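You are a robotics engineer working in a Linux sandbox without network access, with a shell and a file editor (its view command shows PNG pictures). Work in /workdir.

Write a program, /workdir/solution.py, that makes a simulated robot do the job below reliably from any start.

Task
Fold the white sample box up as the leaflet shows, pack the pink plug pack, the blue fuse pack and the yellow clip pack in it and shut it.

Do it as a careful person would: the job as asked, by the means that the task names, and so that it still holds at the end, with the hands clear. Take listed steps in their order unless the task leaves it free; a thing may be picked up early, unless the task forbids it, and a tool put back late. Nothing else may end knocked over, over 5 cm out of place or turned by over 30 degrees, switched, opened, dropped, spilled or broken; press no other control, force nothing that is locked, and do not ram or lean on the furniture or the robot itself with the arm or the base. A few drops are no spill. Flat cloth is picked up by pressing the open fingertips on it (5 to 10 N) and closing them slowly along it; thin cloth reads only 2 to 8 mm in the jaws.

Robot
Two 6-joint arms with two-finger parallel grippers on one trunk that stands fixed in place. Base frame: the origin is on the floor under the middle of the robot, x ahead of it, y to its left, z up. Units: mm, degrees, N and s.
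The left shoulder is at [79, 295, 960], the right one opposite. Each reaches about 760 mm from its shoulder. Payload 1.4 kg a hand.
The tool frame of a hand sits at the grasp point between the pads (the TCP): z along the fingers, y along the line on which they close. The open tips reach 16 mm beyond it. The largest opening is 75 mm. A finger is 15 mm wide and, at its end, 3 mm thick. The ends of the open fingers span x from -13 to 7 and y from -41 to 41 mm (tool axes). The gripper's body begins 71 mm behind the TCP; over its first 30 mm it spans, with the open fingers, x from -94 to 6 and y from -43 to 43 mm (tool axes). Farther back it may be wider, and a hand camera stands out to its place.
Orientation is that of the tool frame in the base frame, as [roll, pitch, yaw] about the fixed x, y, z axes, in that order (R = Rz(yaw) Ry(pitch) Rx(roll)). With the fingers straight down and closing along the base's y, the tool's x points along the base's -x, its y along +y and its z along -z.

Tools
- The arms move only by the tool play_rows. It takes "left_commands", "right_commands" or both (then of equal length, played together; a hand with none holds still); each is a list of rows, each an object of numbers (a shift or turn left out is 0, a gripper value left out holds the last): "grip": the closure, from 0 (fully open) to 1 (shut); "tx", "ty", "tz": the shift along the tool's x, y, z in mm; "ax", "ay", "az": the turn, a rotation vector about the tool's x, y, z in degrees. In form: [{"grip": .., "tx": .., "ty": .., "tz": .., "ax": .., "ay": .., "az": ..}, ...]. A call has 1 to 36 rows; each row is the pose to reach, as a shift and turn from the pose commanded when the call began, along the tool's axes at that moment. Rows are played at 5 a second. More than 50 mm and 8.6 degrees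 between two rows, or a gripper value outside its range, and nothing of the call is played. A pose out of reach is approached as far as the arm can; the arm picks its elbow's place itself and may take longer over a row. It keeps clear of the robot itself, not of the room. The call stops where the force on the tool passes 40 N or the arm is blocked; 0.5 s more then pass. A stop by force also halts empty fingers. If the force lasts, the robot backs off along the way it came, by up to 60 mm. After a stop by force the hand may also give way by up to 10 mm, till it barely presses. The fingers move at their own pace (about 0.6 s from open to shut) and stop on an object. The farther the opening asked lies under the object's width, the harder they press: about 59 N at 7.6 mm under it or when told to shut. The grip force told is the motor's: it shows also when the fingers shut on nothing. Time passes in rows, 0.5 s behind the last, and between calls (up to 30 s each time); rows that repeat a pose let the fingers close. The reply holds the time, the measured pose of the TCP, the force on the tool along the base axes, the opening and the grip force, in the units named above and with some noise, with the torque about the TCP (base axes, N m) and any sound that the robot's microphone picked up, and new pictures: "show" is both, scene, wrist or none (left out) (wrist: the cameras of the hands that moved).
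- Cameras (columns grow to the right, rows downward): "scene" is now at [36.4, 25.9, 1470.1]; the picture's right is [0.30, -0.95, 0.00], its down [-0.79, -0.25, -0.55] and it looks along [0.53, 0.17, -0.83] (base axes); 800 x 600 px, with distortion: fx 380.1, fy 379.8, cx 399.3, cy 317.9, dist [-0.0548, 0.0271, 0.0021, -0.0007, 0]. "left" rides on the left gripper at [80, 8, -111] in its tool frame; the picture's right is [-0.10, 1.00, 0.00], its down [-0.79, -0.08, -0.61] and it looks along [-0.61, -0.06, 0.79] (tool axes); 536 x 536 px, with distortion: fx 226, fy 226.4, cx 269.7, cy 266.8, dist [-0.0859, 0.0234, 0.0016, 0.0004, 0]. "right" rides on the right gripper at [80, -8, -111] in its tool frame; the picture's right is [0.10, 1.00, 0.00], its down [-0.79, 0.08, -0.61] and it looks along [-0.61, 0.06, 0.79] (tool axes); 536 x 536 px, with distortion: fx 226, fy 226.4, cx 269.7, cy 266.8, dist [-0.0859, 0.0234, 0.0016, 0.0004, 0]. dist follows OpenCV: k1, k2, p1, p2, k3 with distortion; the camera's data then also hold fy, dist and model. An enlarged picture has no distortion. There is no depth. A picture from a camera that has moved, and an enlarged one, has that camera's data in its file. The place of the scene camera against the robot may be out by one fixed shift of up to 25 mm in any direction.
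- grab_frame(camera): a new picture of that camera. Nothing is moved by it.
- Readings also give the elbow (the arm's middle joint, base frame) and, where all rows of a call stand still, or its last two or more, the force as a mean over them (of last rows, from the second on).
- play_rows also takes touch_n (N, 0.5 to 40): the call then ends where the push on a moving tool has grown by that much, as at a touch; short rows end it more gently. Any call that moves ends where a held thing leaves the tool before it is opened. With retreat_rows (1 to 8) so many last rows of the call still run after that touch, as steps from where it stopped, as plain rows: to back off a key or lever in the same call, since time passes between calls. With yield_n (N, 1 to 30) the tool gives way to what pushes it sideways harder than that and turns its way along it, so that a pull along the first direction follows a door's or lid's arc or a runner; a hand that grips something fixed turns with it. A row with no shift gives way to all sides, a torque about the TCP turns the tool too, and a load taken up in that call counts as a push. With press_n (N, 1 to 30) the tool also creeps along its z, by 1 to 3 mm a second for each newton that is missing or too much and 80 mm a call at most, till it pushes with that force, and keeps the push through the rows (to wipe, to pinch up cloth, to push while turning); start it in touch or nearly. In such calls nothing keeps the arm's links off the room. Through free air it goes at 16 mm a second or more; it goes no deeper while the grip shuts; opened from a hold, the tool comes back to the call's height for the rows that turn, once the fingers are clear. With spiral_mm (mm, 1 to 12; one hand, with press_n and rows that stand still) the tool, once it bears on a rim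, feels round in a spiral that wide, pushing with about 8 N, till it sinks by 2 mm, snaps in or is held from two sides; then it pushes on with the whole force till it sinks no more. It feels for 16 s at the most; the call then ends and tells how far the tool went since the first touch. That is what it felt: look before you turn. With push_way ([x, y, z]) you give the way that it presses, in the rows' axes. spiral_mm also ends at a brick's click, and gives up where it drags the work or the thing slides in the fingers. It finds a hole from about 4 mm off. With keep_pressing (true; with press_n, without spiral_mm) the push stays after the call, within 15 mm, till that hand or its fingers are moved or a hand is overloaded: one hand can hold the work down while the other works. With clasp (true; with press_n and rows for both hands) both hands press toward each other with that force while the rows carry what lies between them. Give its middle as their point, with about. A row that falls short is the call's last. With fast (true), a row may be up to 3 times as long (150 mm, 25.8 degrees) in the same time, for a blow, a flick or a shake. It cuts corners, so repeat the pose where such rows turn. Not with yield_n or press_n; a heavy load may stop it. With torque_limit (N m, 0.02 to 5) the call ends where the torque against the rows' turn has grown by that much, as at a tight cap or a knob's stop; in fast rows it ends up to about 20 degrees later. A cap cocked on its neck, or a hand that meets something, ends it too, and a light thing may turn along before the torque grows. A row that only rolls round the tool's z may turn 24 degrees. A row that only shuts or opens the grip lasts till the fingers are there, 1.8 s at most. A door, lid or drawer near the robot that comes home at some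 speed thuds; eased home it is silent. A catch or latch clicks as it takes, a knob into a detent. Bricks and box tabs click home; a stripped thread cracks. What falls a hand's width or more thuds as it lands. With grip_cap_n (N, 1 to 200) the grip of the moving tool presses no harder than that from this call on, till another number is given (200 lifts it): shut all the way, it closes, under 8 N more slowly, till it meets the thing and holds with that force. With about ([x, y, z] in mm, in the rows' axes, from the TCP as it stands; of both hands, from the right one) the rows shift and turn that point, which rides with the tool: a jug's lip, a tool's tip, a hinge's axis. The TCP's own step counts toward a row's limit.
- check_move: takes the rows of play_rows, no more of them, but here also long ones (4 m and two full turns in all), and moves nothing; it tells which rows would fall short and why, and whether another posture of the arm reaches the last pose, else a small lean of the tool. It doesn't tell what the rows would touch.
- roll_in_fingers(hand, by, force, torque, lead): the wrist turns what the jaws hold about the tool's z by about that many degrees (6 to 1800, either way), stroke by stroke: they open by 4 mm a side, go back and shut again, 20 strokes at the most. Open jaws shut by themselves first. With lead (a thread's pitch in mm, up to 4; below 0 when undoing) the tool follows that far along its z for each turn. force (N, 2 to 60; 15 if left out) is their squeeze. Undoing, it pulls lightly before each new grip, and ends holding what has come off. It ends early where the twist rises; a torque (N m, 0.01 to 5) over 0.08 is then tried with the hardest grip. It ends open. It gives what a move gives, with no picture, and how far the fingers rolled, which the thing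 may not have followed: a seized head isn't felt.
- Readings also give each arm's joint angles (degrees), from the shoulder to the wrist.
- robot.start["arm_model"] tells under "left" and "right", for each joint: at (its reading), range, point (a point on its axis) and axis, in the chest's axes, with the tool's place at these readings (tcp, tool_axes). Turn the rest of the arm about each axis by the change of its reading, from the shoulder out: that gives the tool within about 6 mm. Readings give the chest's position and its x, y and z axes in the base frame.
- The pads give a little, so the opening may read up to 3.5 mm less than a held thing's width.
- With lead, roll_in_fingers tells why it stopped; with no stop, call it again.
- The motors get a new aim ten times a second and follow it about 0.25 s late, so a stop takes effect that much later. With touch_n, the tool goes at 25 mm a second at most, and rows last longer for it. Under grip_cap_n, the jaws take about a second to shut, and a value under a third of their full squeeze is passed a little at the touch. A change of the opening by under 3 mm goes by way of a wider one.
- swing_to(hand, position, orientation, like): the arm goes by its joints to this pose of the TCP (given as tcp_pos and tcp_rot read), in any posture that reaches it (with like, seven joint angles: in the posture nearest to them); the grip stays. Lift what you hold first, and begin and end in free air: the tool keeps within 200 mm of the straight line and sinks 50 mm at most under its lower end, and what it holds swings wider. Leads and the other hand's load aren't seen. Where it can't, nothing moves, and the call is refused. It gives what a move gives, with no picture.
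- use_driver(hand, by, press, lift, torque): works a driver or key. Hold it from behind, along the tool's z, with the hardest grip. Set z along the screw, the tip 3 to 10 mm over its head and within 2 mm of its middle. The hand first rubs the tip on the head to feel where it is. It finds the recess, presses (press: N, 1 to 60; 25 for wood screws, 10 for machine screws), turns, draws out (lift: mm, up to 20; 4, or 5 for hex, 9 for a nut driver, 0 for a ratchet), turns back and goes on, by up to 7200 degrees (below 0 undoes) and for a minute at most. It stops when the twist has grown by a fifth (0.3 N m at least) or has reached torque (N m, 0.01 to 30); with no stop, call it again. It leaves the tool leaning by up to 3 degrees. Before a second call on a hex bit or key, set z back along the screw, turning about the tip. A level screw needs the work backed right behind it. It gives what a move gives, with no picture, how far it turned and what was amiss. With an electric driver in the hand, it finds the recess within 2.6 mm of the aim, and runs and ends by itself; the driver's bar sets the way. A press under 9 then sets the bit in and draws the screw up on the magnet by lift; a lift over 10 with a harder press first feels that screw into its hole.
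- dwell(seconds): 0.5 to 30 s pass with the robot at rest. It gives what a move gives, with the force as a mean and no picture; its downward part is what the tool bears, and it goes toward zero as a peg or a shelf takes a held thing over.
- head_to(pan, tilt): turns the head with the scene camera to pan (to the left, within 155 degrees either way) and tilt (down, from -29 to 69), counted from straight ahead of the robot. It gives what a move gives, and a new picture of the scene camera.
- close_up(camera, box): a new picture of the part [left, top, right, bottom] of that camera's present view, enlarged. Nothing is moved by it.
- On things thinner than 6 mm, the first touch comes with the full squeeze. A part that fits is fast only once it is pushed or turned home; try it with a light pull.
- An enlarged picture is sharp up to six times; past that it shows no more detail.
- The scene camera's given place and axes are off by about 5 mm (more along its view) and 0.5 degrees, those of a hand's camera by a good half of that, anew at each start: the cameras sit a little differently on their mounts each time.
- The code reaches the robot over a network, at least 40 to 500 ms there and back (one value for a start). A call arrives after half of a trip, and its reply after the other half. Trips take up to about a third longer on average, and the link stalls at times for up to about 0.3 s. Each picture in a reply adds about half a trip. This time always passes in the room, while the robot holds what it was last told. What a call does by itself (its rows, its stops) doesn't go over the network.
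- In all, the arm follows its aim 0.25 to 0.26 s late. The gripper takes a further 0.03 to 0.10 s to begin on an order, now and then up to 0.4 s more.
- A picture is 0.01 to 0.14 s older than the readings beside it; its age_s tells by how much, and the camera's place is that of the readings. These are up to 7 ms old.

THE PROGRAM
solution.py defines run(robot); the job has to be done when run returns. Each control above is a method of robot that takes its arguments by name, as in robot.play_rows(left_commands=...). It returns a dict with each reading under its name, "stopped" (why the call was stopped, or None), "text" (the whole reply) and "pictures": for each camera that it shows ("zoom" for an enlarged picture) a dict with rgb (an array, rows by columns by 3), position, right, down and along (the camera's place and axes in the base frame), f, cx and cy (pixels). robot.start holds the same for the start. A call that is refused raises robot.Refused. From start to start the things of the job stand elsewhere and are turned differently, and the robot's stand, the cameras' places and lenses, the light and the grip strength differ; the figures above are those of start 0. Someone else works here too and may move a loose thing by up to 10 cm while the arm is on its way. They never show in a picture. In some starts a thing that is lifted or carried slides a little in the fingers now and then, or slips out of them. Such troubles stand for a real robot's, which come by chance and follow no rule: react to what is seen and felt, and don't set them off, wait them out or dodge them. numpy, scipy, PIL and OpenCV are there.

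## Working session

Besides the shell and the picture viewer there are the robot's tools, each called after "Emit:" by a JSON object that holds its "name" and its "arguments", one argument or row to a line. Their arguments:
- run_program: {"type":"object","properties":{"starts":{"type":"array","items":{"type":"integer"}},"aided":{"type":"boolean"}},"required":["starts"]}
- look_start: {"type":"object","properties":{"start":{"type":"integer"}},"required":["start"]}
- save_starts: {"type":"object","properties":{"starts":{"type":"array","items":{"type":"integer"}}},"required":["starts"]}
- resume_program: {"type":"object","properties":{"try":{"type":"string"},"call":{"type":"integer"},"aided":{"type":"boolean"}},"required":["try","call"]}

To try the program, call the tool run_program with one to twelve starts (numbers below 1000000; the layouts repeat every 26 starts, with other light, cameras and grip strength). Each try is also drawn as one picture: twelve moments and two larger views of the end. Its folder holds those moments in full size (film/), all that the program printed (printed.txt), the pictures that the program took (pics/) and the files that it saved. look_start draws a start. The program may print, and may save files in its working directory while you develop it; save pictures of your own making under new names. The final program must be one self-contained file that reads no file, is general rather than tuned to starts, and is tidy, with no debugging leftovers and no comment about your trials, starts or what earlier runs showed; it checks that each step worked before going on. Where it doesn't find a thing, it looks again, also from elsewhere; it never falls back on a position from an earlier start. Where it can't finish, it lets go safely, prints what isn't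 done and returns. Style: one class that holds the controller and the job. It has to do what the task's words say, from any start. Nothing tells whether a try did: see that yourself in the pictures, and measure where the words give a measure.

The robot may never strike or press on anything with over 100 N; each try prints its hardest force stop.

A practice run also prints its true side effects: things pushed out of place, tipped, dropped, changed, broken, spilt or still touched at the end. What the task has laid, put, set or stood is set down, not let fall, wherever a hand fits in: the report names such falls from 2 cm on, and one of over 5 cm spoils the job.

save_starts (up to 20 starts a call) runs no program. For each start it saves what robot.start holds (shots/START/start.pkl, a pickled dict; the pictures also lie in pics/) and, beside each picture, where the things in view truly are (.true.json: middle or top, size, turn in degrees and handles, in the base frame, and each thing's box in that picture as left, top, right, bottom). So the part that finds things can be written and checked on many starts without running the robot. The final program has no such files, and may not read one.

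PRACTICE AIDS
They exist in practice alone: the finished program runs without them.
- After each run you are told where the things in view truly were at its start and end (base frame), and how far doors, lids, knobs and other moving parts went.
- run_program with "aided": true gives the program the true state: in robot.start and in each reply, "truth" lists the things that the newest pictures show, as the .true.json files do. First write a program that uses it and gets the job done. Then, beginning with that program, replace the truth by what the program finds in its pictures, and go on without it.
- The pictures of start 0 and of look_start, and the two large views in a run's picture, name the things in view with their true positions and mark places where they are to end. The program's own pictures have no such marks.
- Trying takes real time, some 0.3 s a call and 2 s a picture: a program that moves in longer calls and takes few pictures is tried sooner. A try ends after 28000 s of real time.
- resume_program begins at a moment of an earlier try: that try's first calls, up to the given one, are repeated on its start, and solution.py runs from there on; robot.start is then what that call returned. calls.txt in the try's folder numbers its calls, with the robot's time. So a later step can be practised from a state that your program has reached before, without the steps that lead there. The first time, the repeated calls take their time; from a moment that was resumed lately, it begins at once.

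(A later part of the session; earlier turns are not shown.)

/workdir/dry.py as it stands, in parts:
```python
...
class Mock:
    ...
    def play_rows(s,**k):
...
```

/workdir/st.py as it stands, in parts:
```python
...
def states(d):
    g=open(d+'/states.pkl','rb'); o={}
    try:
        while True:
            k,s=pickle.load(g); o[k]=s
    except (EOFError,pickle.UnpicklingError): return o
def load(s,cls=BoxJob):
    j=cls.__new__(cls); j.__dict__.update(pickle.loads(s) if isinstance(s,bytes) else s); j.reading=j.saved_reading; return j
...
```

```bash
cd /workdir; ./tl 074_start12 400 100
```

```text
 == l [122 45 -45 0 0 -1.5]  | 750 l [9.5 243.2 17 ] F [1 1 -0] w0 b42 l28 tilt 14
752 l [6.9 242 12 ] F [2 0 -0] w0 b42 l28 tilt 14  | 754 l [3.5 192.5 14.4] F [1 -0 0] w0 b42 l28 tilt 14
756 l [5.4 180.3 53.5] F [-0 0 -0] w0 b42 l28 tilt 14  | == r [-3.3 27 0 0 0 8 ]
758 r [4.4 -61.1 26.3] F [-3 -2 -0] w9 l28 f39  | 760 r [5.5 -59.4 26.3] F [-3 -2 -2] w9 l28 f39 
762 r [6.1 -58.6 26.5] F [-1 -0 -0] w9 l28 f39  | 764 r [6.6 -57.9 27.9] F [-2 -1 -0] w9 b42 l28 f39 
766 r [6 -60.3 22.9] F [1 1 6] w9 l28 f39  | == l [-28 127 -42 0 2 1]
768 l [6.6 160.7 91.5] F [0 1 -0] w0 l28 f39  | 770 l [7.5 163.2 90.2] F [-1 -0 1] w0 l28 f39 
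772 l [6.8 164 86.5] F [0 0 -0] w0 l28 f39  | 774 l [5.1 142.7 104.8] F [1 1 -0] w0 l28 f39 
776 l [3.1 117 114.5] F [3 1 0] w0 b45 l28 f39  | 778 l [6.5 69 130.6] F [-2 0 -1] w0 b63 l36 f39 
780 l [4.7 35.5 126 ] F [-0 -0 0] w0 b73 l42 f39  | == r [4 34 -48 0 0.5 0 ]
782 r [5.3 -56.6 25.1] F [2 1 -1] w9 b74 l43 f39  | 784 r [9.2 -48.9 32.6] F [-1 -1 1] w24 b74 l43 f39 
786 r [5.5 -47.8 39.8] F [2 2 -1] w28 b74 l43 f39  | 788 r [6.3 -43.7 47 ] F [3 2 -1] w40 b74 l43 f39 
790 r [6.6 -49 49.7] F [-1 -0 1] w40 b74 l43 f39  | 792 r [6.8 -61.1 42.6] F [0 0 2] w10 b72 l43 f39 tilt 2
 == l [-70 92 -28 0 1 2]  | 794 l [3.6 6.1 116.5] F [-1 0 0] w0 b84 l46 f39 tilt 4
796 l [4.8 -7.9 96.3] F [-2 1 0] w0 b88 l57 f39 tilt 5  | 798 l [5.3 -9.5 92.9] F [-3 2 1] w0 b90 l58 f39 tilt 5
 == r [-36 112.9 -33 34 1.3 2.2]  | 799 stopped in row 2 (right hand): the held thing left the tool; the c
800 r [5 -75.9 45.4] F [-0 -1 0] w0 b90 l56 f39  | 802 r [6.5 -84.9 43.7] F [-1 0 -0] w0 b90 l56 f39 
804 r [10.8 -92.1 105.9] F [-0 1 -0] w0 b90 l56 f39  | 806 r [9.1 -49.6 128.7] F [-2 -1 -1] w34 b90 l56 f39 
808 r [8.8 -45.5 117.1] F [2 0 0] w34 b90 l56 f42  | 810 r [7.9 -45.3 114.1] F [1 -1 2] w34 b90 l56 f46 
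812 r [5.2 -41.8 97.9] F [-0 -1 2] w34 b87 l63 f62  | == l [12 0 -8 0 0 15]
814 l [6.9 -0.1 125.6] F [2 -0 -0] w0 b87 l63 f62  | 816 l [8.8 91.9 114.5] F [-3 -0 -1] w0 b87 l63 f62 
818 l [7.8 90.1 21.7] F [1 -0 0] w0 b87 l63 f63  | 820 l [6.4 90.4 16 ] F [1 -0 0] w0 b87 l63 f63 
822 l [5.6 91.3 11.5] F [2 -1 0] w0 b87 l63 f63  | 824 l [8.6 73.2 7.7] F [2 0 -1] w0 b87 l63 f63 
826 l [4.2 74.7 2.3] F [1 -1 -0] w0 b87 l63 f63  | 828 l [3.7 74.2 2.8] F [-0 -0 -0] w0 b87 l63 f63 
830 l [5.6 74.7 4.1] F [-3 1 0] w0 b87 l63 f63  | 832 l [4.6 73.9 0.9] F [1 -0 5] w0 b87 l63 f63 
834 l [2.9 74.6 -1.7] F [2 1 20] w0 b87 l63 f63  | == r [-38 75 0 34 0 0]
836 r [4 -38.4 89.9] F [-1 -1 1] w34 b85 l66 f72  | 838 r [4.3 -37.2 95.9] F [-2 -1 1] w34 b85 l64 f71 
840 r [4.3 -36.5 98.3] F [2 0 1] w34 b85 l63 f70  | 842 r [5.3 -37.1 99.5] F [-2 -1 1] w34 b85 l62 f70 
844 r [4.3 -34.5 92 ] F [-0 -2 2] w31 b85 l64 f84  | 846 r [4.8 -35.6 90.4] F [-1 -2 1] w31 b85 l64 f84 
848 r [4.7 -36.6 84.4] F [-1 -2 2] w27 b86 l68 f85  | 850 r [5.2 -37.4 80.8] F [-4 -5 3] w27 b86 l70 f85 
852 r [6.4 -37.3 73 ] F [-2 -3 2] w27 b85 l74 f93  | 854 r [8 -35.9 72.8] F [-1 -4 2] w27 b85 l74 f93 
856 r [9.4 -35.2 67.7] F [-0 -3 2] w27 b85 l77 f100  | 858 r [9.4 -35.5 67.7] F [1 -2 2] w27 b85 l77 f100 
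860 r [9.3 -36.1 66.9] F [2 -2 1] w27 b85 l78 f98  | 862 r [9 -36.1 68.6] F [2 -2 -0] w27 b85 l77 f98 
864 r [8.9 -39.1 65.4] F [1 -3 1] w27 b85 l78 f93  | 866 r [8.5 -41.4 62.8] F [-2 -0 1] w30 b85 l80 f92 
868 r [8.8 -46.5 56.5] F [-0 1 0] w34 b86 l84 f91  | 870 r [8.6 -46.2 56.4] F [-1 -0 2] w34 b86 l84 f91 
872 r [8.4 -46 56.1] F [1 -0 2] w34 b86 l84 f91  | 874 r [7.6 -45 54.5] F [1 -0 2] w34 b86 l85 f91 
876 r [4.9 -45.6 44.9] F [-2 -2 1] w34 b87 l92 f87  | 878 r [3.8 -45.8 41.4] F [-0 -2 8] w34 b87 l96 f82 
880 r [7.5 -44.2 43.9] F [2 1 -1] w34 b87 l96 f82  | 882 r [6.7 -40.5 73.8] F [-4 -2 -0] w34 b87 l96 f82 
 == l [30 100 -12 0 0 0]  | 884 l [9.5 71.3 16.5] F [-1 -0 -0] w0 b87 l96 f82 
886 l [8.6 71.7 13.5] F [-1 0 0] w0 b87 l96 f82  | 888 l [6 72.8 8.3] F [1 1 0] w0 b87 l96 f82 
890 l [6 73.3 6.4] F [1 1 1] w0 b87 l96 f82  | 892 l [5.5 91.9 8 ] F [1 0 0] w0 b87 l96 f82 
894 l [8.9 91.8 112.2] F [1 -1 -0] w0 b87 l96 f82  | 902 LOOK t2055/2243/221 0.46 0.63 0.55 0.27 c0.49 [-36.8 -111.5 -2.7] 
```

```bash
cd /workdir; cat > tf <<'E'
#!/bin/bash
# front trace: tf RUN from to
./tr $1 $2 $3 | grep -v 'glance\|way ' | sed 's/front=/f/; s/rim=/r/; s/inner=/i/; s/NFE=/E/; s/FFE=//; s/NS=/S/; s/FS=//; s/play_rows.*\[.\(stopped\|heard\)/\1/; s/follow \(.\).*\[/== \1 [/; s/ F \[/[/; s/stopped in row//' | cut -c1-${4:-76} | paste - - | expand -t 80 | sed 's/   */ | /'
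E
chmod +x tf; ./tf 074_start3 225 420
```

```text
226 r [4.6 -75.6 69.5][4 -2 -1] w0 f70 r20 i8 E90 84 S79 79 | 228 r [0.6 -54.1 68.5][-1 -2 1] w0 f89 r20 i8 E90 90 S79 78 
230 r [0.8 -53.9 68.4][-2 -1 1] w0 f90 r19 i7 E91 92 S79 78 | 232 r [1.4 -55.1 68.7][-3 -1 1] w0 f90 r18 i7 E91 91 S79 78 
234 r [3 -56.7 68.2][-2 -1 1] w0 f89 r17 i6 E90 90 S79 78 | 236 r [6.8 -86.6 66.5][2 -0 -1] w0 f65 r14 i5 E90 83 S79 78 
238 r [6.7 -128.6 64.8][-2 1 0] w0 f51 r12 i4 E90 83 S79 78 | 244 LOOK t705/743/88 0.79 0.68 c0.07 [-25.4 2.9 2.9] f51 r8 
 press 2 | 246 l [-4 31.7 62.4][-2 1 1] w72 f51 r12 i4 E90 83 S79 78 
249 l [-6.8 32.7 33.7][1 -0 15] w53 f50 r12 i4 E90 88 S92 92 | == r [-24.7 10 0 28.2 1 5 ]
252 r [5.7 -97.7 57.6][-3 -0 0] w10 f58 r12 i4 E90 89 S92 92 | 254 r [5.6 -83.7 61.7][-0 -1 0] w20 f75 r13 i4 E90 89 S92 92 
256 r [4.3 -72 62.6][-1 -1 -0] w25 f88 r14 i4 E90 90 S92 92 | 258 r [3.6 -64.9 61 ][0 -3 2] w25 f90 r21 i7 E90 90 S92 92 
260 r [3.8 -63.7 59.9][-5 -4 2] w25 f91 r23 i8 E90 90 S92 92 | 262 r [3.9 -63.6 60.1][-2 -3 2] w25 f91 r23 i8 E90 90 S92 92 
264 r [3.1 -55.5 50.5][0 -3 6] w25 f91 r54 i12 E90 90 S92 92 | 266 r [3.4 -55 45.3][-1 -3 9] w25 f90 r70 i14 E90 90 S92 92 
268 r [3.7 -54.8 44.3][-4 -4 10] w25 f90 r74 i16 E90 90 S92 92 | 270 r [4.1 -46.7 30.8][-1 -2 8] w28 f91 r98 i25 E90 90 S92 92 
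272 r [5.2 -46.9 15.5][-2 -1 4] w28 f91 r99 i49 E90 90 S92 92 | 274 r [6.9 -50.2 8.7][-1 1 3] w28 f90 r98 i54 E90 90 S92 92 
 == r [-3 11 0 0 0 0] | 275  3 (right hand): the held thing left the tool; the commanded pose is now
276 r [7.3 -50.8 12.5][-2 -1 -0] w25 f88 r81 i76 E90 90 S91 91 | 278 r [7.4 -51.5 12.2][-3 -0 -0] w25 f88 r82 i76 E90 90 S91 91 
279 | 3 (right hand): the held thing left the tool; the commanded pose is now    280 r [8.3 -54.6 14 ][5 2 -0] w20 f89 r76 i94 E90 90 S89 89 
282 r [8.6 -56.9 16.6][2 1 0] w15 f89 r75 i94 E90 90 S88 88 | 284 r [8.6 -59.7 17.1][0 0 0] w8 f90 r71 i109 E90 90 S88 88 
 == r [-41 64 0 55 0 0] | 286 r [6.2 -59.7 12.6][1 0 17] w8 f90 r71 i109 E90 90 S88 88 
288 r [5.9 -59 11.9][-4 -1 18] w8 f90 r72 i109 E90 90 S88 88 | 290 r [9.3 -59.7 17.3][1 -0 2] w8 f90 r72 i109 E90 90 S88 88 
292 r [10.1 -56.7 19.3][-3 -1 -0] w32 f87 r68 i80 E89 89 S88 88 | 294 r [7.2 -51.6 65.7][1 0 0] w55 f52 r54 i61 E86 84 S86 86 
 == r [-3.8 60 0 0 0 0 ] | 296 r [5.2 -58.6 59.4][-2 -1 0] w33 f52 r54 i61 E86 84 S86 86 
298 r [7.3 -59.4 65.4][2 1 -0] w8 f52 r54 i61 E86 84 S86 86 | 300 r [8.1 -58.4 64 ][2 0 1] w0 f52 r54 i61 E86 84 S86 86 
302 r [6.3 -58.2 60.5][1 1 1] w0 f52 r54 i61 E86 84 S86 86 | 304 r [5.9 -58.4 53.9][0 0 1] w0 f52 r54 i62 E86 84 S86 86 
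306 r [5 -57.6 52 ][-2 -1 4] w0 f52 r54 i62 E86 84 S86 86 | 308 r [4.2 -57.3 45.7][-1 -0 13] w0 f54 r56 i68 E88 88 S90 90 
310 r [3.6 -56.7 44.4][-1 1 18] w0 f55 r54 i69 E89 88 S90 90 | 312 r [7.4 -58.9 62.3][0 0 -0] w0 f52 r54 i63 E88 84 S86 86 
321 LOOK t838/903/109 0.45 0.59 0.52 c-0.07 [-30 -1 1.7] f55 r56 | press 2
323 l [-3.5 34.6 59.5][-1 0 1] w64 f52 r53 i61 E88 84 S83 84 | 326 l [-5.9 36.4 33.7][2 0 19] w52 f52 r53 i60 E88 87 S92 89 
 == r [-24.7 10 0 28.2 1 5 ] | 329 r [6.5 -116.1 30.4][-0 -1 1] w20 f52 r53 i60 E88 87 S92 90 
331 r [2.9 -95.2 33.1][1 -2 -0] w20 f54 r53 i60 E89 87 S92 90 | 333 r [4.8 -81 42.6][0 -2 -1] w20 f69 r53 i60 E89 88 S92 90 
335 r [4.8 -67 46 ][-1 -1 -1] w20 f72 r53 i60 E89 88 S92 90 | 337 r [5.2 -55.4 47.2][-3 -3 0] w30 f83 r53 i60 E89 89 S92 90 
339 r [5.3 -49.3 44.4][-1 -2 -1] w34 f88 r53 i60 E90 89 S92 90 | 341 r [4.9 -49.5 44.7][0 -2 1] w34 f87 r53 i60 E90 89 S92 90 
343 r [4.7 -50.3 45.6][-1 -1 -0] w34 f86 r53 i60 E90 89 S92 90 | 345 r [4.6 -51.9 45.7][-1 -1 -0] w34 f83 r53 i60 E90 89 S92 90 
347 r [0.6 -57.6 35 ][1 0 6] w31 f72 r54 i69 E90 88 S92 90 | 348  5 (right hand): the held thing left the tool; the commanded pose is now
349 r [0.6 -53.3 35.5][-2 -0 8] w34 f76 r30 i97 E89 89 S90 90 | 351 r [2.4 -55.8 35.8][-1 0 8] w28 f77 r10 i115 E89 89 S90 90 
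353 r [1.5 -53.3 35.8][-3 -0 9] w26 f77 r18 i109 E89 89 S90 90 | 355 r [2.6 -51 34.5][-4 -1 11] w29 f78 r16 i112 E89 89 S90 90 
356 | 4 (right hand): the held thing left the tool; the commanded pose is now    357 r [2.3 -47.4 8 ][-4 -0 2] w29 f88 r47 i108 E89 89 S90 90 
359 r [0.5 -53.1 4 ][-1 1 4] w28 f87 r46 i104 E89 89 S90 89 | 361 r [1.1 -53.1 4.1][-1 1 6] w28 f87 r47 i104 E89 89 S90 89 
363 r [1 -53.2 4.4][-3 0 2] w28 f87 r47 i104 E89 89 S90 89 | 365 r [0.6 -55.6 6.3][-3 -1 0] w28 f87 r47 i103 E89 89 S90 89 
367 r [0.9 -56.4 6.1][-3 -1 1] w28 f87 r47 i103 E89 89 S90 89 | == r [-3 11 0 0 0 0]
368 | 2 (right hand): the held thing left the tool; the commanded pose is now    369 r [-0.3 -54 8.6][2 -0 1] w28 f88 r50 i109 E89 89 S88 88 
371 r [4.7 -54.9 8.8][1 1 0] w23 f88 r52 i108 E89 89 S88 88 | 373 r [8.2 -55.5 15.7][4 2 -0] w23 f88 r51 i108 E89 89 S88 88 
375 r [8.8 -51.3 16.4][-1 -1 -1] w23 f88 r53 i101 E89 89 S88 88 | 377 r [10.4 -53.2 14.4][2 1 1] w17 f89 r58 i109 E90 90 S87 87 
379 r [9.6 -56.4 13.6][-2 0 0] w8 f90 r62 i118 E90 90 S88 88 | == r [-41 64 0 55 0 0]
381 r [6.8 -56.4 9.3][0 1 16] w8 f90 r62 i117 E90 90 S88 88 | 383 r [6.7 -56.6 8.5][-2 0 19] w8 f90 r62 i117 E90 90 S88 88 
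385 r [9.1 -59.1 14 ][1 2 -0] w8 f90 r62 i117 E90 90 S88 88 | 387 r [11.2 -57.4 16.5][-2 -1 0] w31 f87 r45 i101 E89 89 S88 88 
389 r [7.3 -54.8 61.7][0 0 -1] w55 f52 r31 i67 E89 83 S87 82 | == r [-3.8 60 0 0 0 0 ]
391 r [8.7 -58.1 61.4][4 1 0] w35 f52 r31 i67 E89 83 S87 82 | 393 r [9 -59.1 62.2][5 2 2] w6 f46 r36 i73 E89 83 S87 82 
395 r [8.7 -59.2 60.4][1 -1 1] w0 f46 r36 i75 E89 83 S86 82 | 397 r [8.4 -58.3 60.8][3 1 1] w0 f46 r36 i75 E89 83 S86 82 
399 r [8.2 -56.1 56.2][2 1 3] w0 f47 r37 i79 E89 86 S86 82 | 401 r [8.4 -56.7 56.5][2 1 3] w0 f47 r37 i79 E89 86 S86 82 
403 r [8.7 -57 55.7][0 1 2] w0 f47 r37 i79 E89 86 S86 82 | 405 r [8.6 -56.8 55.7][2 1 3] w0 f47 r37 i79 E89 86 S86 82 
407 r [8.3 -56.7 50.4][-3 -1 5] w0 f47 r39 i84 E89 89 S88 88 | 409 r [6.5 -55.4 45.6][0 0 16] w0 f48 r40 i86 E91 90 S90 90 
411 r [4.9 -56.1 44 ][-1 1 20] w0 f48 r39 i87 E94 93 S90 90 | 413 r [9.7 -58.8 67.1][-5 -2 -0] w0 f48 r31 i67 E90 83 S85 83 
```

```bash
cd /workdir; cat > sqz.py <<'E'
import re,sys,glob
for d in sorted(glob.glob('runs/'+sys.argv[1])):
    L=open(d+'/log.txt').read().split('\n')
    for i,l in enumerate(L):
        if re.search(r'follow right \[-3\. +11\.',l):
            o=[]; j=i-1; pre=[]
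            while len(pre)<3:
                if re.match(r'# \d+ +r ',L[j]): pre.insert(0,L[j])
                j-=1
            seq=pre+['|']; j=i+1; nf=0
            while nf<2 and j<len(L):
                if 'follow' in L[j]: nf+=1; seq.append('|')
                elif re.match(r'# \d+ +r ',L[j]): seq.append(L[j])
                elif 'left the tool' in L[j]: seq.append('LEFT')
                elif 'click' in L[j]: seq.append('CLICK%d'%L[j].count('click'))
                j+=1
            for s in seq[:-3]:
                m=re.match(r'# (\d+) +r \[ *(\S+) +(\S+) +(\S+) *\] F \[(.*?)\] w(\d+)(.*)',s)
                if not m: o.append(s); continue
                a=dict(re.findall(r'(\w+)=(-?\d+)',m[7]))
                o.append('z%.0f,w%s:%s+%s,S%s'%(float(m[4]),m[6],a.get('rim'),a.get('inner'),a.get('NS')))
            print(d[9:],pre[0].split()[1],' '.join(o))
E
python3 sqz.py '074_*'
```

```text
start0 321 z4,w28:98+55,S92 z4,w28:98+55,S92 z4,w28:98+55,S92 | z7,w25:97+60,S92 z7,w25:97+60,S92 LEFT z7,w25:97+61,S91 z12,w25:97+61,S91 z13,w19:82+84,S91 z8,w9:74+106,S91 | z3,w9:75+105,S91 z1,w9:76+105,S91 z6,w9:76+105,S91
start1 368 z5,w28:86+75,S92 z5,w29:87+74,S92 z5,w29:87+74,S92 | z12,w25:87+72,S92 z12,w25:87+72,S92 z14,w25:87+74,S92 z14,w25:87+75,S92 z14,w19:85+78,S92 z15,w9:71+109,S92 | z4,w10:72+108,S92 z3,w10:72+108,S92 z6,w10:72+108,S92
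start1 460 z6,w28:65+89,S92 z6,w28:65+89,S92 z6,w28:65+89,S92 | z8,w25:65+93,S92 z10,w25:65+93,S92 z10,w25:65+93,S92 z12,w25:65+93,S92 z11,w17:67+101,S92 z12,w9:69+111,S92 | z8,w9:69+111,S92 z8,w9:69+111,S92 z11,w9:69+111,S92
start1 553 z6,w28:62+92,S88 z6,w28:62+92,S88 z6,w28:62+92,S88 | z10,w25:66+105,S88 z13,w25:64+94,S88 z12,w25:64+94,S88 z13,w25:64+94,S88 z13,w17:66+103,S88 z12,w9:70+111,S88 | z7,w9:70+110,S88 z7,w9:70+110,S88 z10,w9:70+110,S88
start1 650 z6,w28:54+98,S88 z6,w29:54+98,S88 z7,w28:54+98,S88 | z10,w25:56+102,S88 z12,w25:56+101,S88 z15,w25:56+101,S88 z11,w17:60+109,S88 z10,w8:63+116,S88 | z7,w8:63+116,S88 z7,w8:63+116,S88 z10,w8:63+116,S88
start10 292 z27,w28:98+27,S92 z15,w28:98+48,S92 z10,w28:98+53,S92 | LEFT z15,w26:87+71,S90 z14,w25:88+68,S90 z15,w19:85+79,S89 z14,w9:76+105,S89 | CLICK2 z10,w9:80+100,S89 z-3,w9:81+100,S89 z11,w9:81+100,S89
start10 381 z3,w28:94+85,S92 z4,w28:94+85,S92 z4,w28:94+85,S92 | z7,w25:94+85,S92 z10,w25:94+85,S92 z9,w17:94+85,S92 z9,w9:94+86,S92 | z5,w9:94+86,S92 z-3,w9:94+86,S92 z6,w9:94+86,S92
start12 313 z6,w28:97+56,S92 z6,w28:97+56,S92 z6,w28:97+56,S92 | LEFT z8,w26:93+66,S89 z12,w24:93+60,S90 z15,w25:96+61,S90 LEFT z19,w17:80+88,S90 z16,w17:80+88,S90 z15,w9:72+108,S89 | z9,w9:72+108,S89 z9,w9:73+108,S89 z14,w9:73+108,S89
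start2 343 z5,w28:98+55,S92 z5,w28:98+55,S92 z6,w28:98+55,S92 | z6,w26:97+59,S92 z6,w25:97+60,S92 z7,w25:97+60,S92 LEFT z9,w25:97+61,S91 z11,w18:80+86,S90 z10,w9:74+106,S90 | z3,w9:76+104,S90 z2,w9:76+104,S90 z8,w9:76+104,S90
start3 270 z31,w28:98+25,S92 z16,w28:99+49,S92 z9,w28:98+54,S92 | LEFT z12,w25:81+76,S91 z12,w25:82+76,S91 LEFT z14,w20:76+94,S89 z17,w15:75+94,S88 z17,w8:71+109,S88 | z13,w8:71+109,S88 z12,w8:72+109,S88 z17,w8:72+109,S88
start3 363 z4,w28:47+104,S90 z6,w28:47+103,S90 z6,w28:47+103,S90 | LEFT z9,w28:50+109,S88 z9,w23:52+108,S88 z16,w23:51+108,S88 z16,w23:53+101,S88 z14,w17:58+109,S87 z14,w8:62+118,S88 | z9,w8:62+117,S88 z8,w8:62+117,S88 z14,w8:62+117,S88
start3 471 z5,w28:53+109,S91 z5,w28:53+109,S91 z6,w28:53+109,S91 | z7,w25:52+105,S91 z10,w25:52+105,S91 z11,w25:52+105,S91 z13,w25:52+105,S91 z8,w18:57+112,S91 z8,w8:61+119,S91 | z3,w8:61+119,S91 z3,w8:61+119,S91 z8,w8:61+119,S91
start3 582 z4,w28:50+101,S89 z5,w28:50+101,S89 z6,w28:50+102,S89 | z8,w28:50+110,S88 z12,w22:48+111,S88 z17,w25:51+108,S87 z15,w25:51+107,S87 z14,w17:58+111,S88 z14,w8:61+118,S88 | z10,w8:61+119,S88 z9,w8:61+119,S88 z14,w8:61+119,S88
start4 292 z28,w28:95+34,S92 z19,w28:98+46,S92 z15,w28:98+51,S92 | z16,w25:98+55,S92 z16,w25:98+54,S92 z17,w25:98+54,S92 z17,w25:98+54,S92 z18,w20:91+69,S92 z19,w14:75+96,S92 | z9,w12:71+103,S92 z8,w12:71+103,S92 z12,w11:71+107,S92
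start4 340 z65,w0:73+106,S92 z18,w36:79+100,S92 z16,w36:79+100,S92 | z16,w25:79+100,S92 z16,w16:80+99,S92 z16,w9:80+101,S92 | z11,w9:80+101,S92 z11,w9:80+101,S92 z15,w9:80+101,S92
start6 372 z26,w28:98+36,S92 z20,w28:99+46,S92 z17,w28:99+50,S92 | z18,w25:99+55,S92 z18,w25:98+55,S92 z18,w25:98+55,S92 z18,w25:98+55,S92 z19,w19:86+76,S92 z21,w14:74+96,S92 | z11,w14:74+97,S92 z11,w14:74+97,S92 z18,w13:72+100,S92
start6 459 z6,w28:76+80,S89 z7,w28:76+80,S89 z7,w28:76+80,S89 | z10,w24:77+83,S89 z11,w24:77+83,S89 z12,w24:78+83,S89 z13,w24:78+83,S89 LEFT z12,w20:74+92,S88 z13,w17:76+94,S88 z13,w9:75+105,S88 | z6,w9:75+106,S88 z6,w9:76+105,S88 z12,w9:76+105,S88
start7 313 z3,w28:97+55,S92 z4,w28:90+66,S92 z6,w28:90+64,S92 | LEFT z8,w25:82+76,S90 z10,w25:82+76,S90 z12,w17:79+89,S90 z11,w9:76+104,S90 | z5,w9:77+104,S90 z-0,w9:79+101,S90 z12,w9:80+101,S90
start9 336 z48,w27:68+4,S92 z47,w27:68+5,S92 z47,w27:69+5,S92 | z49,w24:66+5,S92 z50,w24:66+5,S92 z49,w24:66+5,S92 z49,w24:66+5,S92 z49,w17:64+4,S92 z46,w0:51+3,S92 | z-2,w0:106+8,S92 z-3,w0:107+8,S92 z20,w0:85+6,S92
start9 412 z24,w36:132+8,S92 z17,w36:141+8,S92 z17,w36:141+8,S92 | z20,w25:144+8,S92 z20,w25:144+8,S92 z18,w25:145+8,S92 z18,w25:145+8,S92 z22,w19:149+3,S92 z31,w10:151+-1,S92 | z17,w14:152+3,S92 z16,w14:152+3,S92 z23,w14:151+4,S92
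start9 458 z2,w0:91+3,S92 z68,w0:91+3,S92 z16,w36:91+3,S92 | z14,w25:91+3,S92 z14,w17:91+3,S92 z12,w0:91+3,S92 | z0,w0:91+3,S92 z0,w0:91+3,S92 z13,w0:91+3,S92
start9 584 z2,w29:98+54,S91 z3,w29:98+54,S91 z4,w29:98+54,S91 | LEFT z6,w25:96+62,S90 z7,w25:97+62,S90 z12,w25:97+61,S90 z14,w19:82+84,S90 z10,w9:75+106,S90 | z2,w9:75+105,S90 z1,w9:76+104,S90 z7,w9:77+103,S90 CLICK2
```

```bash
cd /workdir; sed -i 's/while nf<2 and/while nf<3 and/; s/for s in seq\[:-3\]:/k=[i for i,x in enumerate(seq) if x=="|"]; seq=seq[k[1]-1:k[2]+12] if len(sys.argv)>2 else seq[:k[2]]\n            for s in seq:/' sqz.py; sed -i "s/o.append('z%.0f,w%s:%s+%s,S%s'%(float(m\[4\]),m\[6\],/o.append('z%.0f,F%s,w%s:%s+%s,S%s'%(float(m[4]),m[5].split()[-1].strip('.'),m[6],/" sqz.py; python3 sqz.py '074_start[0247]' x; python3 sqz.py '074_start1[02]' x; python3 sqz.py '074_start[69]' x | grep '459\|584'; python3 sqz.py 074_start1 x | head -2; grep -A1 '^\(283\|285\|287\|289\) ' runs/074_start3/calls.txt | cut -c1-200; head -c 600 runs/074_start3/calls.txt
```

```text
start0 321 z8,F0,w9:74+106,S91 | z3,F13,w9:75+105,S91 z1,F22,w9:76+105,S91 z6,F1,w9:76+105,S91 z8,F-0,w32:78+101,S91 z57,F-0,w54:79+100,S91 | z58,F-0,w34:79+100,S91 z57,F0,w16:79+100,S91 z60,F0,w0:80+99,S91 z59,F-0,w0:80+99,S91 z53,F-0,w0:80+99,S91 CLICK2 z48,F1,w0:81+98,S91 z52,F-0,w0:81+98,S91 z48,F3,w0:81+98,S91 z45,F12,w0:84+95,S91 z42,F23,w0:94+86,S91
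start2 343 z10,F-1,w9:74+106,S90 | z3,F14,w9:76+104,S90 z2,F23,w9:76+104,S90 z8,F1,w9:76+104,S90 z9,F-0,w32:78+101,S90 z63,F-0,w55:78+100,S90 | z58,F-0,w40:79+100,S90 z62,F0,w22:79+100,S90 z59,F0,w0:79+99,S90 z52,F1,w0:80+99,S90 CLICK2 z47,F3,w0:81+98,S90 z43,F13,w0:89+90,S90 z40,F23,w0:95+86,S90 z60,F-1,w0:94+85,S90 z61,F1,w75:None+None,SNone z29,F-0,w72:None+None,SNone
start4 292 z19,F2,w14:75+96,S92 | z9,F15,w12:71+103,S92 z8,F15,w12:71+103,S92 z12,F-0,w11:71+107,S92 z18,F0,w32:72+106,S92 z63,F-1,w54:73+106,S92 | z61,F-1,w36:73+106,S92 z62,F-1,w9:73+106,S92 z61,F-1,w0:73+106,S92 z61,F0,w0:73+106,S92 z54,F-1,w0:73+106,S92 z56,F0,w0:73+106,S92 z53,F0,w0:73+106,S92 z49,F3,w0:72+106,S92 z46,F13,w0:72+106,S92 z45,F17,w0:73+106,S92 z65,F-1,w0:73+106,S92
start4 340 z16,F0,w9:80+101,S92 | z11,F16,w9:80+101,S92 z11,F17,w9:80+101,S92 z15,F-0,w9:80+101,S92 z18,F-0,w32:80+99,S92 z68,F-1,w55:80+99,S92 | z62,F0,w43:80+99,S92 z63,F-1,w19:80+99,S92 z68,F0,w0:80+99,S92 z62,F-0,w0:80+99,S92 z54,F1,w0:80+99,S92 z48,F3,w0:80+99,S92 CLICK2 z45,F14,w0:81+98,S92 z44,F17,w0:81+98,S92 z64,F-1,w0:81+98,S92 |
start7 313 z11,F-0,w9:76+104,S90 | z5,F15,w9:77+104,S90 z-0,F25,w9:79+101,S90 z12,F-1,w9:80+101,S90 z9,F-0,w32:79+100,S90 z64,F-0,w55:80+99,S90 | z57,F0,w40:80+99,S90 z62,F-0,w22:80+99,S90 z59,F0,w0:80+99,S90 z52,F0,w0:80+99,S90 z51,F1,w0:80+99,S90 CLICK2 z48,F3,w0:81+98,S90 z45,F12,w0:81+98,S90 z39,F26,w0:91+88,S90 z61,F-1,w0:91+88,S90 z59,F1,w75:None+None,SNone
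start10 292 z14,F1,w9:76+105,S89 | CLICK2 z10,F15,w9:80+100,S89 z-3,F23,w9:81+100,S89 z11,F-1,w9:81+100,S89 z16,F-0,w32:80+98,S89 z65,F-0,w56:80+98,S89 | z59,F1,w32:81+98,S89 z50,F1,w0:81+98,S89 z46,F4,w0:81+98,S89 z43,F13,w0:84+96,S89 z38,F23,w0:94+87,S90 z64,F-1,w0:94+84,S90 |
start10 381 z9,F0,w9:94+86,S92 | z5,F14,w9:94+86,S92 z-3,F24,w9:94+86,S92 z6,F-0,w9:94+86,S92 z9,F-0,w32:94+85,S92 z63,F0,w55:94+85,S92 | z59,F0,w34:94+85,S92 z52,F0,w10:94+85,S92 z47,F4,w0:94+85,S92 z44,F13,w0:94+85,S92 z39,F26,w0:94+85,S92 z63,F-1,w0:94+85,S92 z61,F1,w75:None+None,SNone z30,F-0,w69:None+None,SNone z7,F2,w69:None+None,SNone z7,F0,w50:None+None,SNone z65,F1,w50:None+None,SNone
start12 313 z15,F-1,w9:72+108,S89 | z9,F16,w9:72+108,S89 z9,F17,w9:73+108,S89 z14,F2,w9:73+108,S89 z14,F-0,w32:75+103,S88 z67,F0,w55:75+103,S88 | z61,F-1,w30:75+103,S88 z66,F0,w0:75+103,S88 z66,F1,w0:75+103,S88 z61,F-0,w0:75+103,S88 z54,F2,w0:75+103,S88 z50,F4,w0:80+99,S89 CLICK2 z46,F14,w0:82+97,S89 z45,F17,w0:84+95,S89 z69,F-0,w0:84+95,S89 |
start6 459 z13,F1,w9:75+105,S88 | z6,F15,w9:75+106,S88 z6,F16,w9:76+105,S88 z12,F1,w9:76+105,S88 z10,F-0,w32:76+103,S88 z68,F-0,w55:76+103,S88 | z63,F0,w36:76+103,S88 z61,F-0,w24:76+103,S88 z59,F-0,w7:76+103,S88 z53,F0,w0:76+102,S88 z53,F1,w0:77+102,S88 z54,F-1,w0:77+102,S88 z51,F3,w0:80+99,S89 CLICK2 z47,F14,w0:81+98,S89 z45,F17,w0:84+95,S89 z71,F0,w0:84+95,S89
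start9 584 z10,F-0,w9:75+106,S90 | z2,F15,w9:75+105,S90 z1,F18,w9:76+104,S90 z7,F1,w9:77+103,S90 CLICK2 z7,F-0,w32:83+96,S89 z66,F-0,w55:83+96,S89 | z58,F0,w6:83+96,S89 z57,F0,w0:83+96,S89 z62,F-0,w0:83+96,S89 z50,F0,w0:83+96,S89 z53,F-1,w0:83+96,S89 z48,F3,w0:83+96,S89 z44,F13,w0:91+88,S89 z42,F18,w0:92+87,S89 z66,F0,w0:92+87,S89 z57,F0,w75:None+None,SNone z26,F0,w54:None+None,SNone
start1 368 z15,F1,w9:71+109,S92 | z4,F14,w10:72+108,S92 z3,F16,w10:72+108,S92 z6,F-1,w10:72+108,S92 z12,F-1,w32:70+108,S92 z64,F-1,w55:51+63,S92 | z61,F-0,w37:51+63,S92 z61,F-0,w10:51+63,S92 z54,F1,w0:51+63,S92 z48,F3,w0:56+68,S92 z46,F14,w0:59+65,S92 z44,F17,w0:63+61,S92 z65,F-0,w0:51+62,S92 |
start1 460 z12,F0,w9:69+111,S92 | z8,F15,w9:69+111,S92 z8,F16,w9:69+111,S92 z11,F1,w9:69+111,S92 z12,F-0,w32:67+91,S92 z65,F-1,w55:51+64,S92 | z61,F-1,w37:51+64,S92 z66,F-0,w10:51+64,S92 z61,F0,w0:51+64,S92 z55,F0,w0:51+64,S92 z54,F0,w0:51+65,S92 z50,F2,w0:55+69,S92 z47,F15,w0:55+69,S92 z47,F16,w0:55+69,S92 z62,F0,w0:51+64,S92 |
283 784.5 s play_rows
284 784.9 s grab_frame
285 788.1 s play_rows
286 788.5 s grab_frame
287 791.7 s play_rows
288 792.1 s grab_frame
289 794.7 s play_rows
290 795.1 s grab_frame
1 1.8 s swing_to
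2 3.7 s swing_to
3 5.1 s head_to
4 6.8 s close_up
5 11.5 s close_up
6 18.0 s play_rows
7 18.4 s grab_frame
8 24.6 s play_rows
9 25.0 s grab_frame
10 25.7 s close_up
11 33.3 s play_rows
12 33.7 s grab_frame
13 41.0 s play_rows
14 41.4 s grab_frame
15 47.9 s play_rows
16 48.2 s grab_frame
17 52.8 s play_rows
18 53.1 s grab_frame
19 56.8 s play_rows
20 57.2 s grab_frame
21 64.5 s play_rows
22 64.9 s close_up
23 70.3 s play_rows
24 70.7 s grab_frame
25 76.0 s play_rows
26 76.4 s grab_frame
27 80.0 s play_rows
28 80.4 s grab_frame
29 81.1 s close_up
30 87.0 s play_rows
31 87.5 s gr
```

```bash
cd /workdir; python3 - <<'E'
from st import *
for d,cs in (('074_start3',(283,285,287,289)),('074_start0',(337,339,341,343)),('074_start1',(383,385,387,389)),('074_start10',(303,305,307,309))):
    g=open('runs/'+d+'/states.pkl','rb')
    try:
        while True:
            k,s=pickle.load(g)
            if k in cs:
                r=pickle.loads(s)['saved_reading']; print(d,k,r['clock'],r['right_gripper_width'],r['right_grip_force'],r['right_wrist_force'],r['left_wrist_force'])
    except EOFError: pass
E
cat src/15_room.py | head -50
```

```text
074_start3 283 784.5 8.5 37.0 [-0.8, 0.4, -0.7] [0.2, -0.3, -0.2]
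074_start3 285 788.1 8.5 36.8 [-0.6, 1.0, 14.9] [0.9, 0.2, -0.1]
074_start3 287 791.7 8.5 36.6 [-1.9, -1.5, 17.7] [-0.2, -0.9, 0.4]
074_start3 289 794.7 8.5 36.7 [0.6, 0.1, 2.4] [0.5, 0.3, 0.4]
074_start1 383 1047.8 9.2 38.8 [1.0, 2.8, 0.6] [1.9, 0.5, 17.8]
074_start1 385 1051.4 10.5 10.8 [0.3, 2.7, 12.0] [1.6, 0.2, 19.5]
074_start1 387 1055.0 10.3 10.0 [-3.1, 0.7, 16.0] [2.5, -1.0, 17.6]
074_start1 389 1058.1 10.3 9.9 [-6.0, 0.4, -0.6] [0.5, -0.4, 18.6]
074_start10 303 751.4 8.7 36.9 [-2.7, -2.0, 0.1] [0.3, 0.3, 1.7]
074_start10 305 754.1 9.3 12.5 [0.1, 1.9, 14.1] [-0.1, 0.1, 0.6]
074_start10 307 758.0 9.3 13.0 [0.3, 2.0, 22.6] [0.4, -0.3, 0.0]
074_start10 309 760.9 9.3 13.1 [-1.7, -3.0, -0.7] [-0.6, -0.2, 0.9]
    # ---------------------------------------------------------------- keeping clear

    @staticmethod
    def finger_balls(opening):
        """Balls (x, y, z, radius in the tool frame) that fill the two fingers."""
        balls = []
        for back in (1.4, 5, 10, 16, 23, 31, 40, 50, 61, 74):
            radius = np.interp(back, (0, 28, 55, 75), (1.35, 3.3, 8.5, 12))
            edge = np.interp(back, (0, 61, 72), (-6, -66, -92))
            for x in np.linspace(7 - radius, edge + radius, 3 + int(back / 14)):
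                balls += [(x, s * (opening / 2 + radius), 16 - back, radius) for s in (-1, 1)]
        return np.array(balls)

    def bulk(self, hand, tools, opening):
        """Centres and radii of balls that fill a hand and its forearm, for tool poses in the box frame."""
        balls = [(x, y, -86, 17) for x in (-79, -56, -32, -9) for y in (-28, 0, 28)]
        balls += [(-44, 0, -115, 31), (-44, 0, -140, 31), (-44, 0, -166, 36), (88, 9 if hand == "left" else -9, -122, 20)]
        balls = np.vstack([self.finger_balls(opening), balls, [(x, 0, -128, 11) for x in range(-5, 70, 17)]])
        centres = moved_by(tools, balls[:, :3])
        q = np.radians(self.inverse(hand, inv(self.arm_base[hand]) @ self.box @ tools))[..., None, :]
        upper, fore, wrist = q[..., 1], q[..., 1] + q[..., 2] - np.radians(ELBOW_BEND), q[..., 1:4].sum(-1)
        along, down, out, radii = np.array([(1, 1, 45, 36), (1, 0.5, 35, 32), (1, 0, 0, 46), (0.8, 0, 0, 46), (0.6, 0, 0, 48),
                                            (0.4, 0, 0, 52), (0.2, 0, 0, 60), (0, 0, 0, 70)]).T
        reach = (SHOULDER_OUT + UPPER_ARM * np.sin(upper) + along * FOREARM * np.sin(fore)
                 + down * WRIST_LINK * np.sin(wrist) - out * np.cos(wrist))
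        up = (UPPER_ARM * np.cos(upper) + along * FOREARM * np.cos(fore)
              + down * WRIST_LINK * np.cos(wrist) + out * np.sin(wrist))
        arm = self.shoulder[hand] + np.stack([reach * np.cos(q[..., 0]), reach * np.sin(q[..., 0]), up], -1)
        return np.concatenate([centres, apply(inv(self.box) @ self.arm_base[hand], arm)], -2), np.r_[balls[:, 3], radii]

    @staticmethod
    def gap(one, other):
        """The least distance between two sets of balls; the first may hold many poses."""
        (a, ra), (b, rb) = one, other
        squares = (a ** 2).sum(-1)[..., None] + (b ** 2).sum(-1) - 2 * a @ b.T
        return (np.sqrt(np.maximum(squares, 0)) - rb - ra[:, None]).min((-1, -2))

    def panel_pose(self, name, angles=None):
        """What takes a panel from the flat blank to its place in the box frame; the rim's two creases bend alike."""
        parent, point, axis, _ = PANELS[name]
        if parent is None:
            return pose()
        crease = pose([*point, CARD / 2], turn("z", np.degrees(np.arctan2(axis[1], axis[0]))))
        angle = {**self.angle, **(angles or {})}["rim" if name == "inner" else name]
        return self.panel_pose(parent, angles) @ crease @ pose(rotation=turn("x", angle)) @ inv(crease)

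    def box_points(self):
        """Points along the edges of all panels, in the box frame."""
        return np.vstack([apply(self.panel_pose(n), self.rim_points(tuple(p[3]), 8.0)[0]) for n, p in PANELS.items()])
```

```bash
cd /workdir; cat > gf.py <<'E'
import re,sys,glob,pickle
for d in sorted(glob.glob('runs/'+sys.argv[1])):
    S={}
    g=open(d+'/states.pkl','rb')
    try:
        while True:
            k,s=pickle.load(g); S[k]=s
    except (EOFError,pickle.UnpicklingError): pass
    L=open(d+'/log.txt').read().split('\n')
    for i,l in enumerate(L):
        if re.search(r'follow right \[-41\. +64\.',l):
            n=int(L[i+1].split()[0]); o=[]
            for k in (n-6,n-4,n-2,n,n+2,n+4):
                if k in S:
                    r=pickle.loads(S[k])['saved_reading']; o.append('%.1f/%.0fN(L%.0f)'%(r['right_gripper_width'],r['right_grip_force'],r['left_wrist_force'][2]))
            print(d[9:],n,*o)
E
python3 gf.py '074_*'; grep -h -m1 'left the tool' runs/074_start3/log.txt | cut -c1-700; grep -h '^\(283\|285\|287\) ' runs/074_start3/log.txt;  grep -h '^\(303\|305\|307\) ' runs/074_start10/log.txt
```

```text
start0 338 24.8/3N(L1) 18.8/16N(L1) 8.6/39N(L1) 8.6/38N(L1) 8.6/39N(L1) 8.6/39N(L2)
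start1 385 24.8/2N(L18) 19.1/15N(L18) 9.2/39N(L18) 10.5/11N(L20) 10.3/10N(L18) 10.3/10N(L19)
start1 477 25.2/2N(L17) 17.2/1N(L17) 8.6/36N(L17) 8.6/37N(L16) 8.6/36N(L17) 8.6/37N(L16)
start1 570 25.2/1N(L3) 17.2/0N(L2) 8.6/37N(L1) 8.6/37N(L0) 8.6/36N(L-0) 8.6/37N(L0)
start1 665 25.2/2N(L2) 17.2/1N(L0) 8.4/37N(L0) 8.4/36N(L-0) 8.4/37N(L0) 8.4/36N(L1)
start10 305 24.8/1N(L1) 18.6/10N(L2) 8.7/37N(L2) 9.3/12N(L1) 9.3/13N(L0) 9.3/13N(L1)
start10 394 25.4/0N(L19) 17.4/0N(L18) 8.7/36N(L17) 9.3/12N(L17) 9.3/12N(L18) 9.3/12N(L18)
start12 330 17.1/3N(L0) 17.4/4N(L-0) 8.7/36N(L1) 8.7/37N(L1) 8.7/36N(L0) 8.7/36N(L1)
start2 360 24.6/3N(L0) 18.0/13N(L1) 8.6/40N(L0) 8.6/39N(L1) 8.6/40N(L1) 8.6/39N(L0)
start3 285 20.5/2N(L2) 15.0/7N(L1) 8.5/37N(L-0) 8.5/37N(L-0) 8.5/37N(L0) 8.5/37N(L0)
start3 380 23.0/2N(L-1) 17.0/2N(L0) 8.5/38N(L0) 8.5/38N(L0) 8.5/38N(L-1) 8.5/37N(L0)
start3 488 25.1/2N(L1) 17.5/1N(L2) 8.5/38N(L1) 8.5/37N(L0) 8.5/38N(L1) 8.5/38N(L1)
start3 599 24.8/1N(L-1) 16.8/0N(L1) 8.5/38N(L-0) 8.5/37N(L0) 8.5/37N(L-0) 8.5/37N(L2)
start4 309 25.2/2N(L17) 19.8/20N(L17) 13.8/31N(L17) 12.2/10N(L16) 12.2/10N(L17) 10.8/8N(L17)
start4 365 24.6/0N(L18) 16.4/0N(L18) 8.8/41N(L18) 8.8/40N(L18) 8.8/40N(L17) 8.8/41N(L18)
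start6 389 24.8/3N(L17) 19.2/20N(L18) 13.7/30N(L17) 14.1/11N(L17) 14.1/13N(L17) 12.9/10N(L16)
start6 478 20.4/2N(L1) 17.4/2N(L-0) 8.9/36N(L1) 8.9/36N(L0) 8.9/36N(L-0) 8.9/37N(L2)
start7 326 25.0/2N(L0) 17.3/8N(L0) 8.6/37N(L1) 8.6/37N(L1) 8.6/36N(L2) 8.6/37N(L1)
start9 353 24.2/0N(L18) 17.4/0N(L17) 0.0/40N(L19) 0.0/41N(L18) 0.0/40N(L18) 0.0/41N(L19)
start9 429 25.0/2N(L19) 18.7/9N(L18) 9.9/33N(L20) 14.0/10N(L18) 14.3/12N(L17) 14.0/11N(L18)
start9 494 25.0/0N(L18) 16.9/0N(L17) 0.0/31N(L18) 0.0/30N(L19) 0.0/31N(L18) 0.0/30N(L17)
start9 599 25.2/1N(L0) 18.7/16N(L0) 8.6/38N(L2) 8.6/39N(L1) 8.6/38N(L2) 8.6/38N(L2)
189 play_rows 605.5 [([-1.0, -0.1, -0.8], 0.0), ([1.7, 1.4, 1.6], 56.4)] ['stopped in row 17 (right hand): the held thing left the tool; the commanded pose is now the measured one'] stopped in row 17 (right hand): the held thing left the tool; the commanded pose is now the measured one
283 play_rows 784.5 [([0.2, -0.3, -0.2], 53.6), ([-0.8, 0.4, -0.7], 8.5)] [] 
285 play_rows 788.1 [([0.9, 0.2, -0.1], 53.6), ([-0.6, 1.0, 14.9], 8.5)] [] 
287 play_rows 791.7 [([-0.2, -0.9, 0.4], 53.6), ([-1.9, -1.5, 17.7], 8.5)] [] 
303 play_rows 751.4 [([0.3, 0.3, 1.7], 52.7), ([-2.7, -2.0, 0.1], 8.7)] [] 
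305 play_rows 754.1 [([-0.1, 0.1, 0.6], 52.7), ([0.1, 1.9, 14.1], 9.3)] ['heard: click, click'] 
307 play_rows 758.0 [([0.4, -0.3, 0.0], 52.7), ([0.3, 2.0, 22.6], 9.3)] [] 
```

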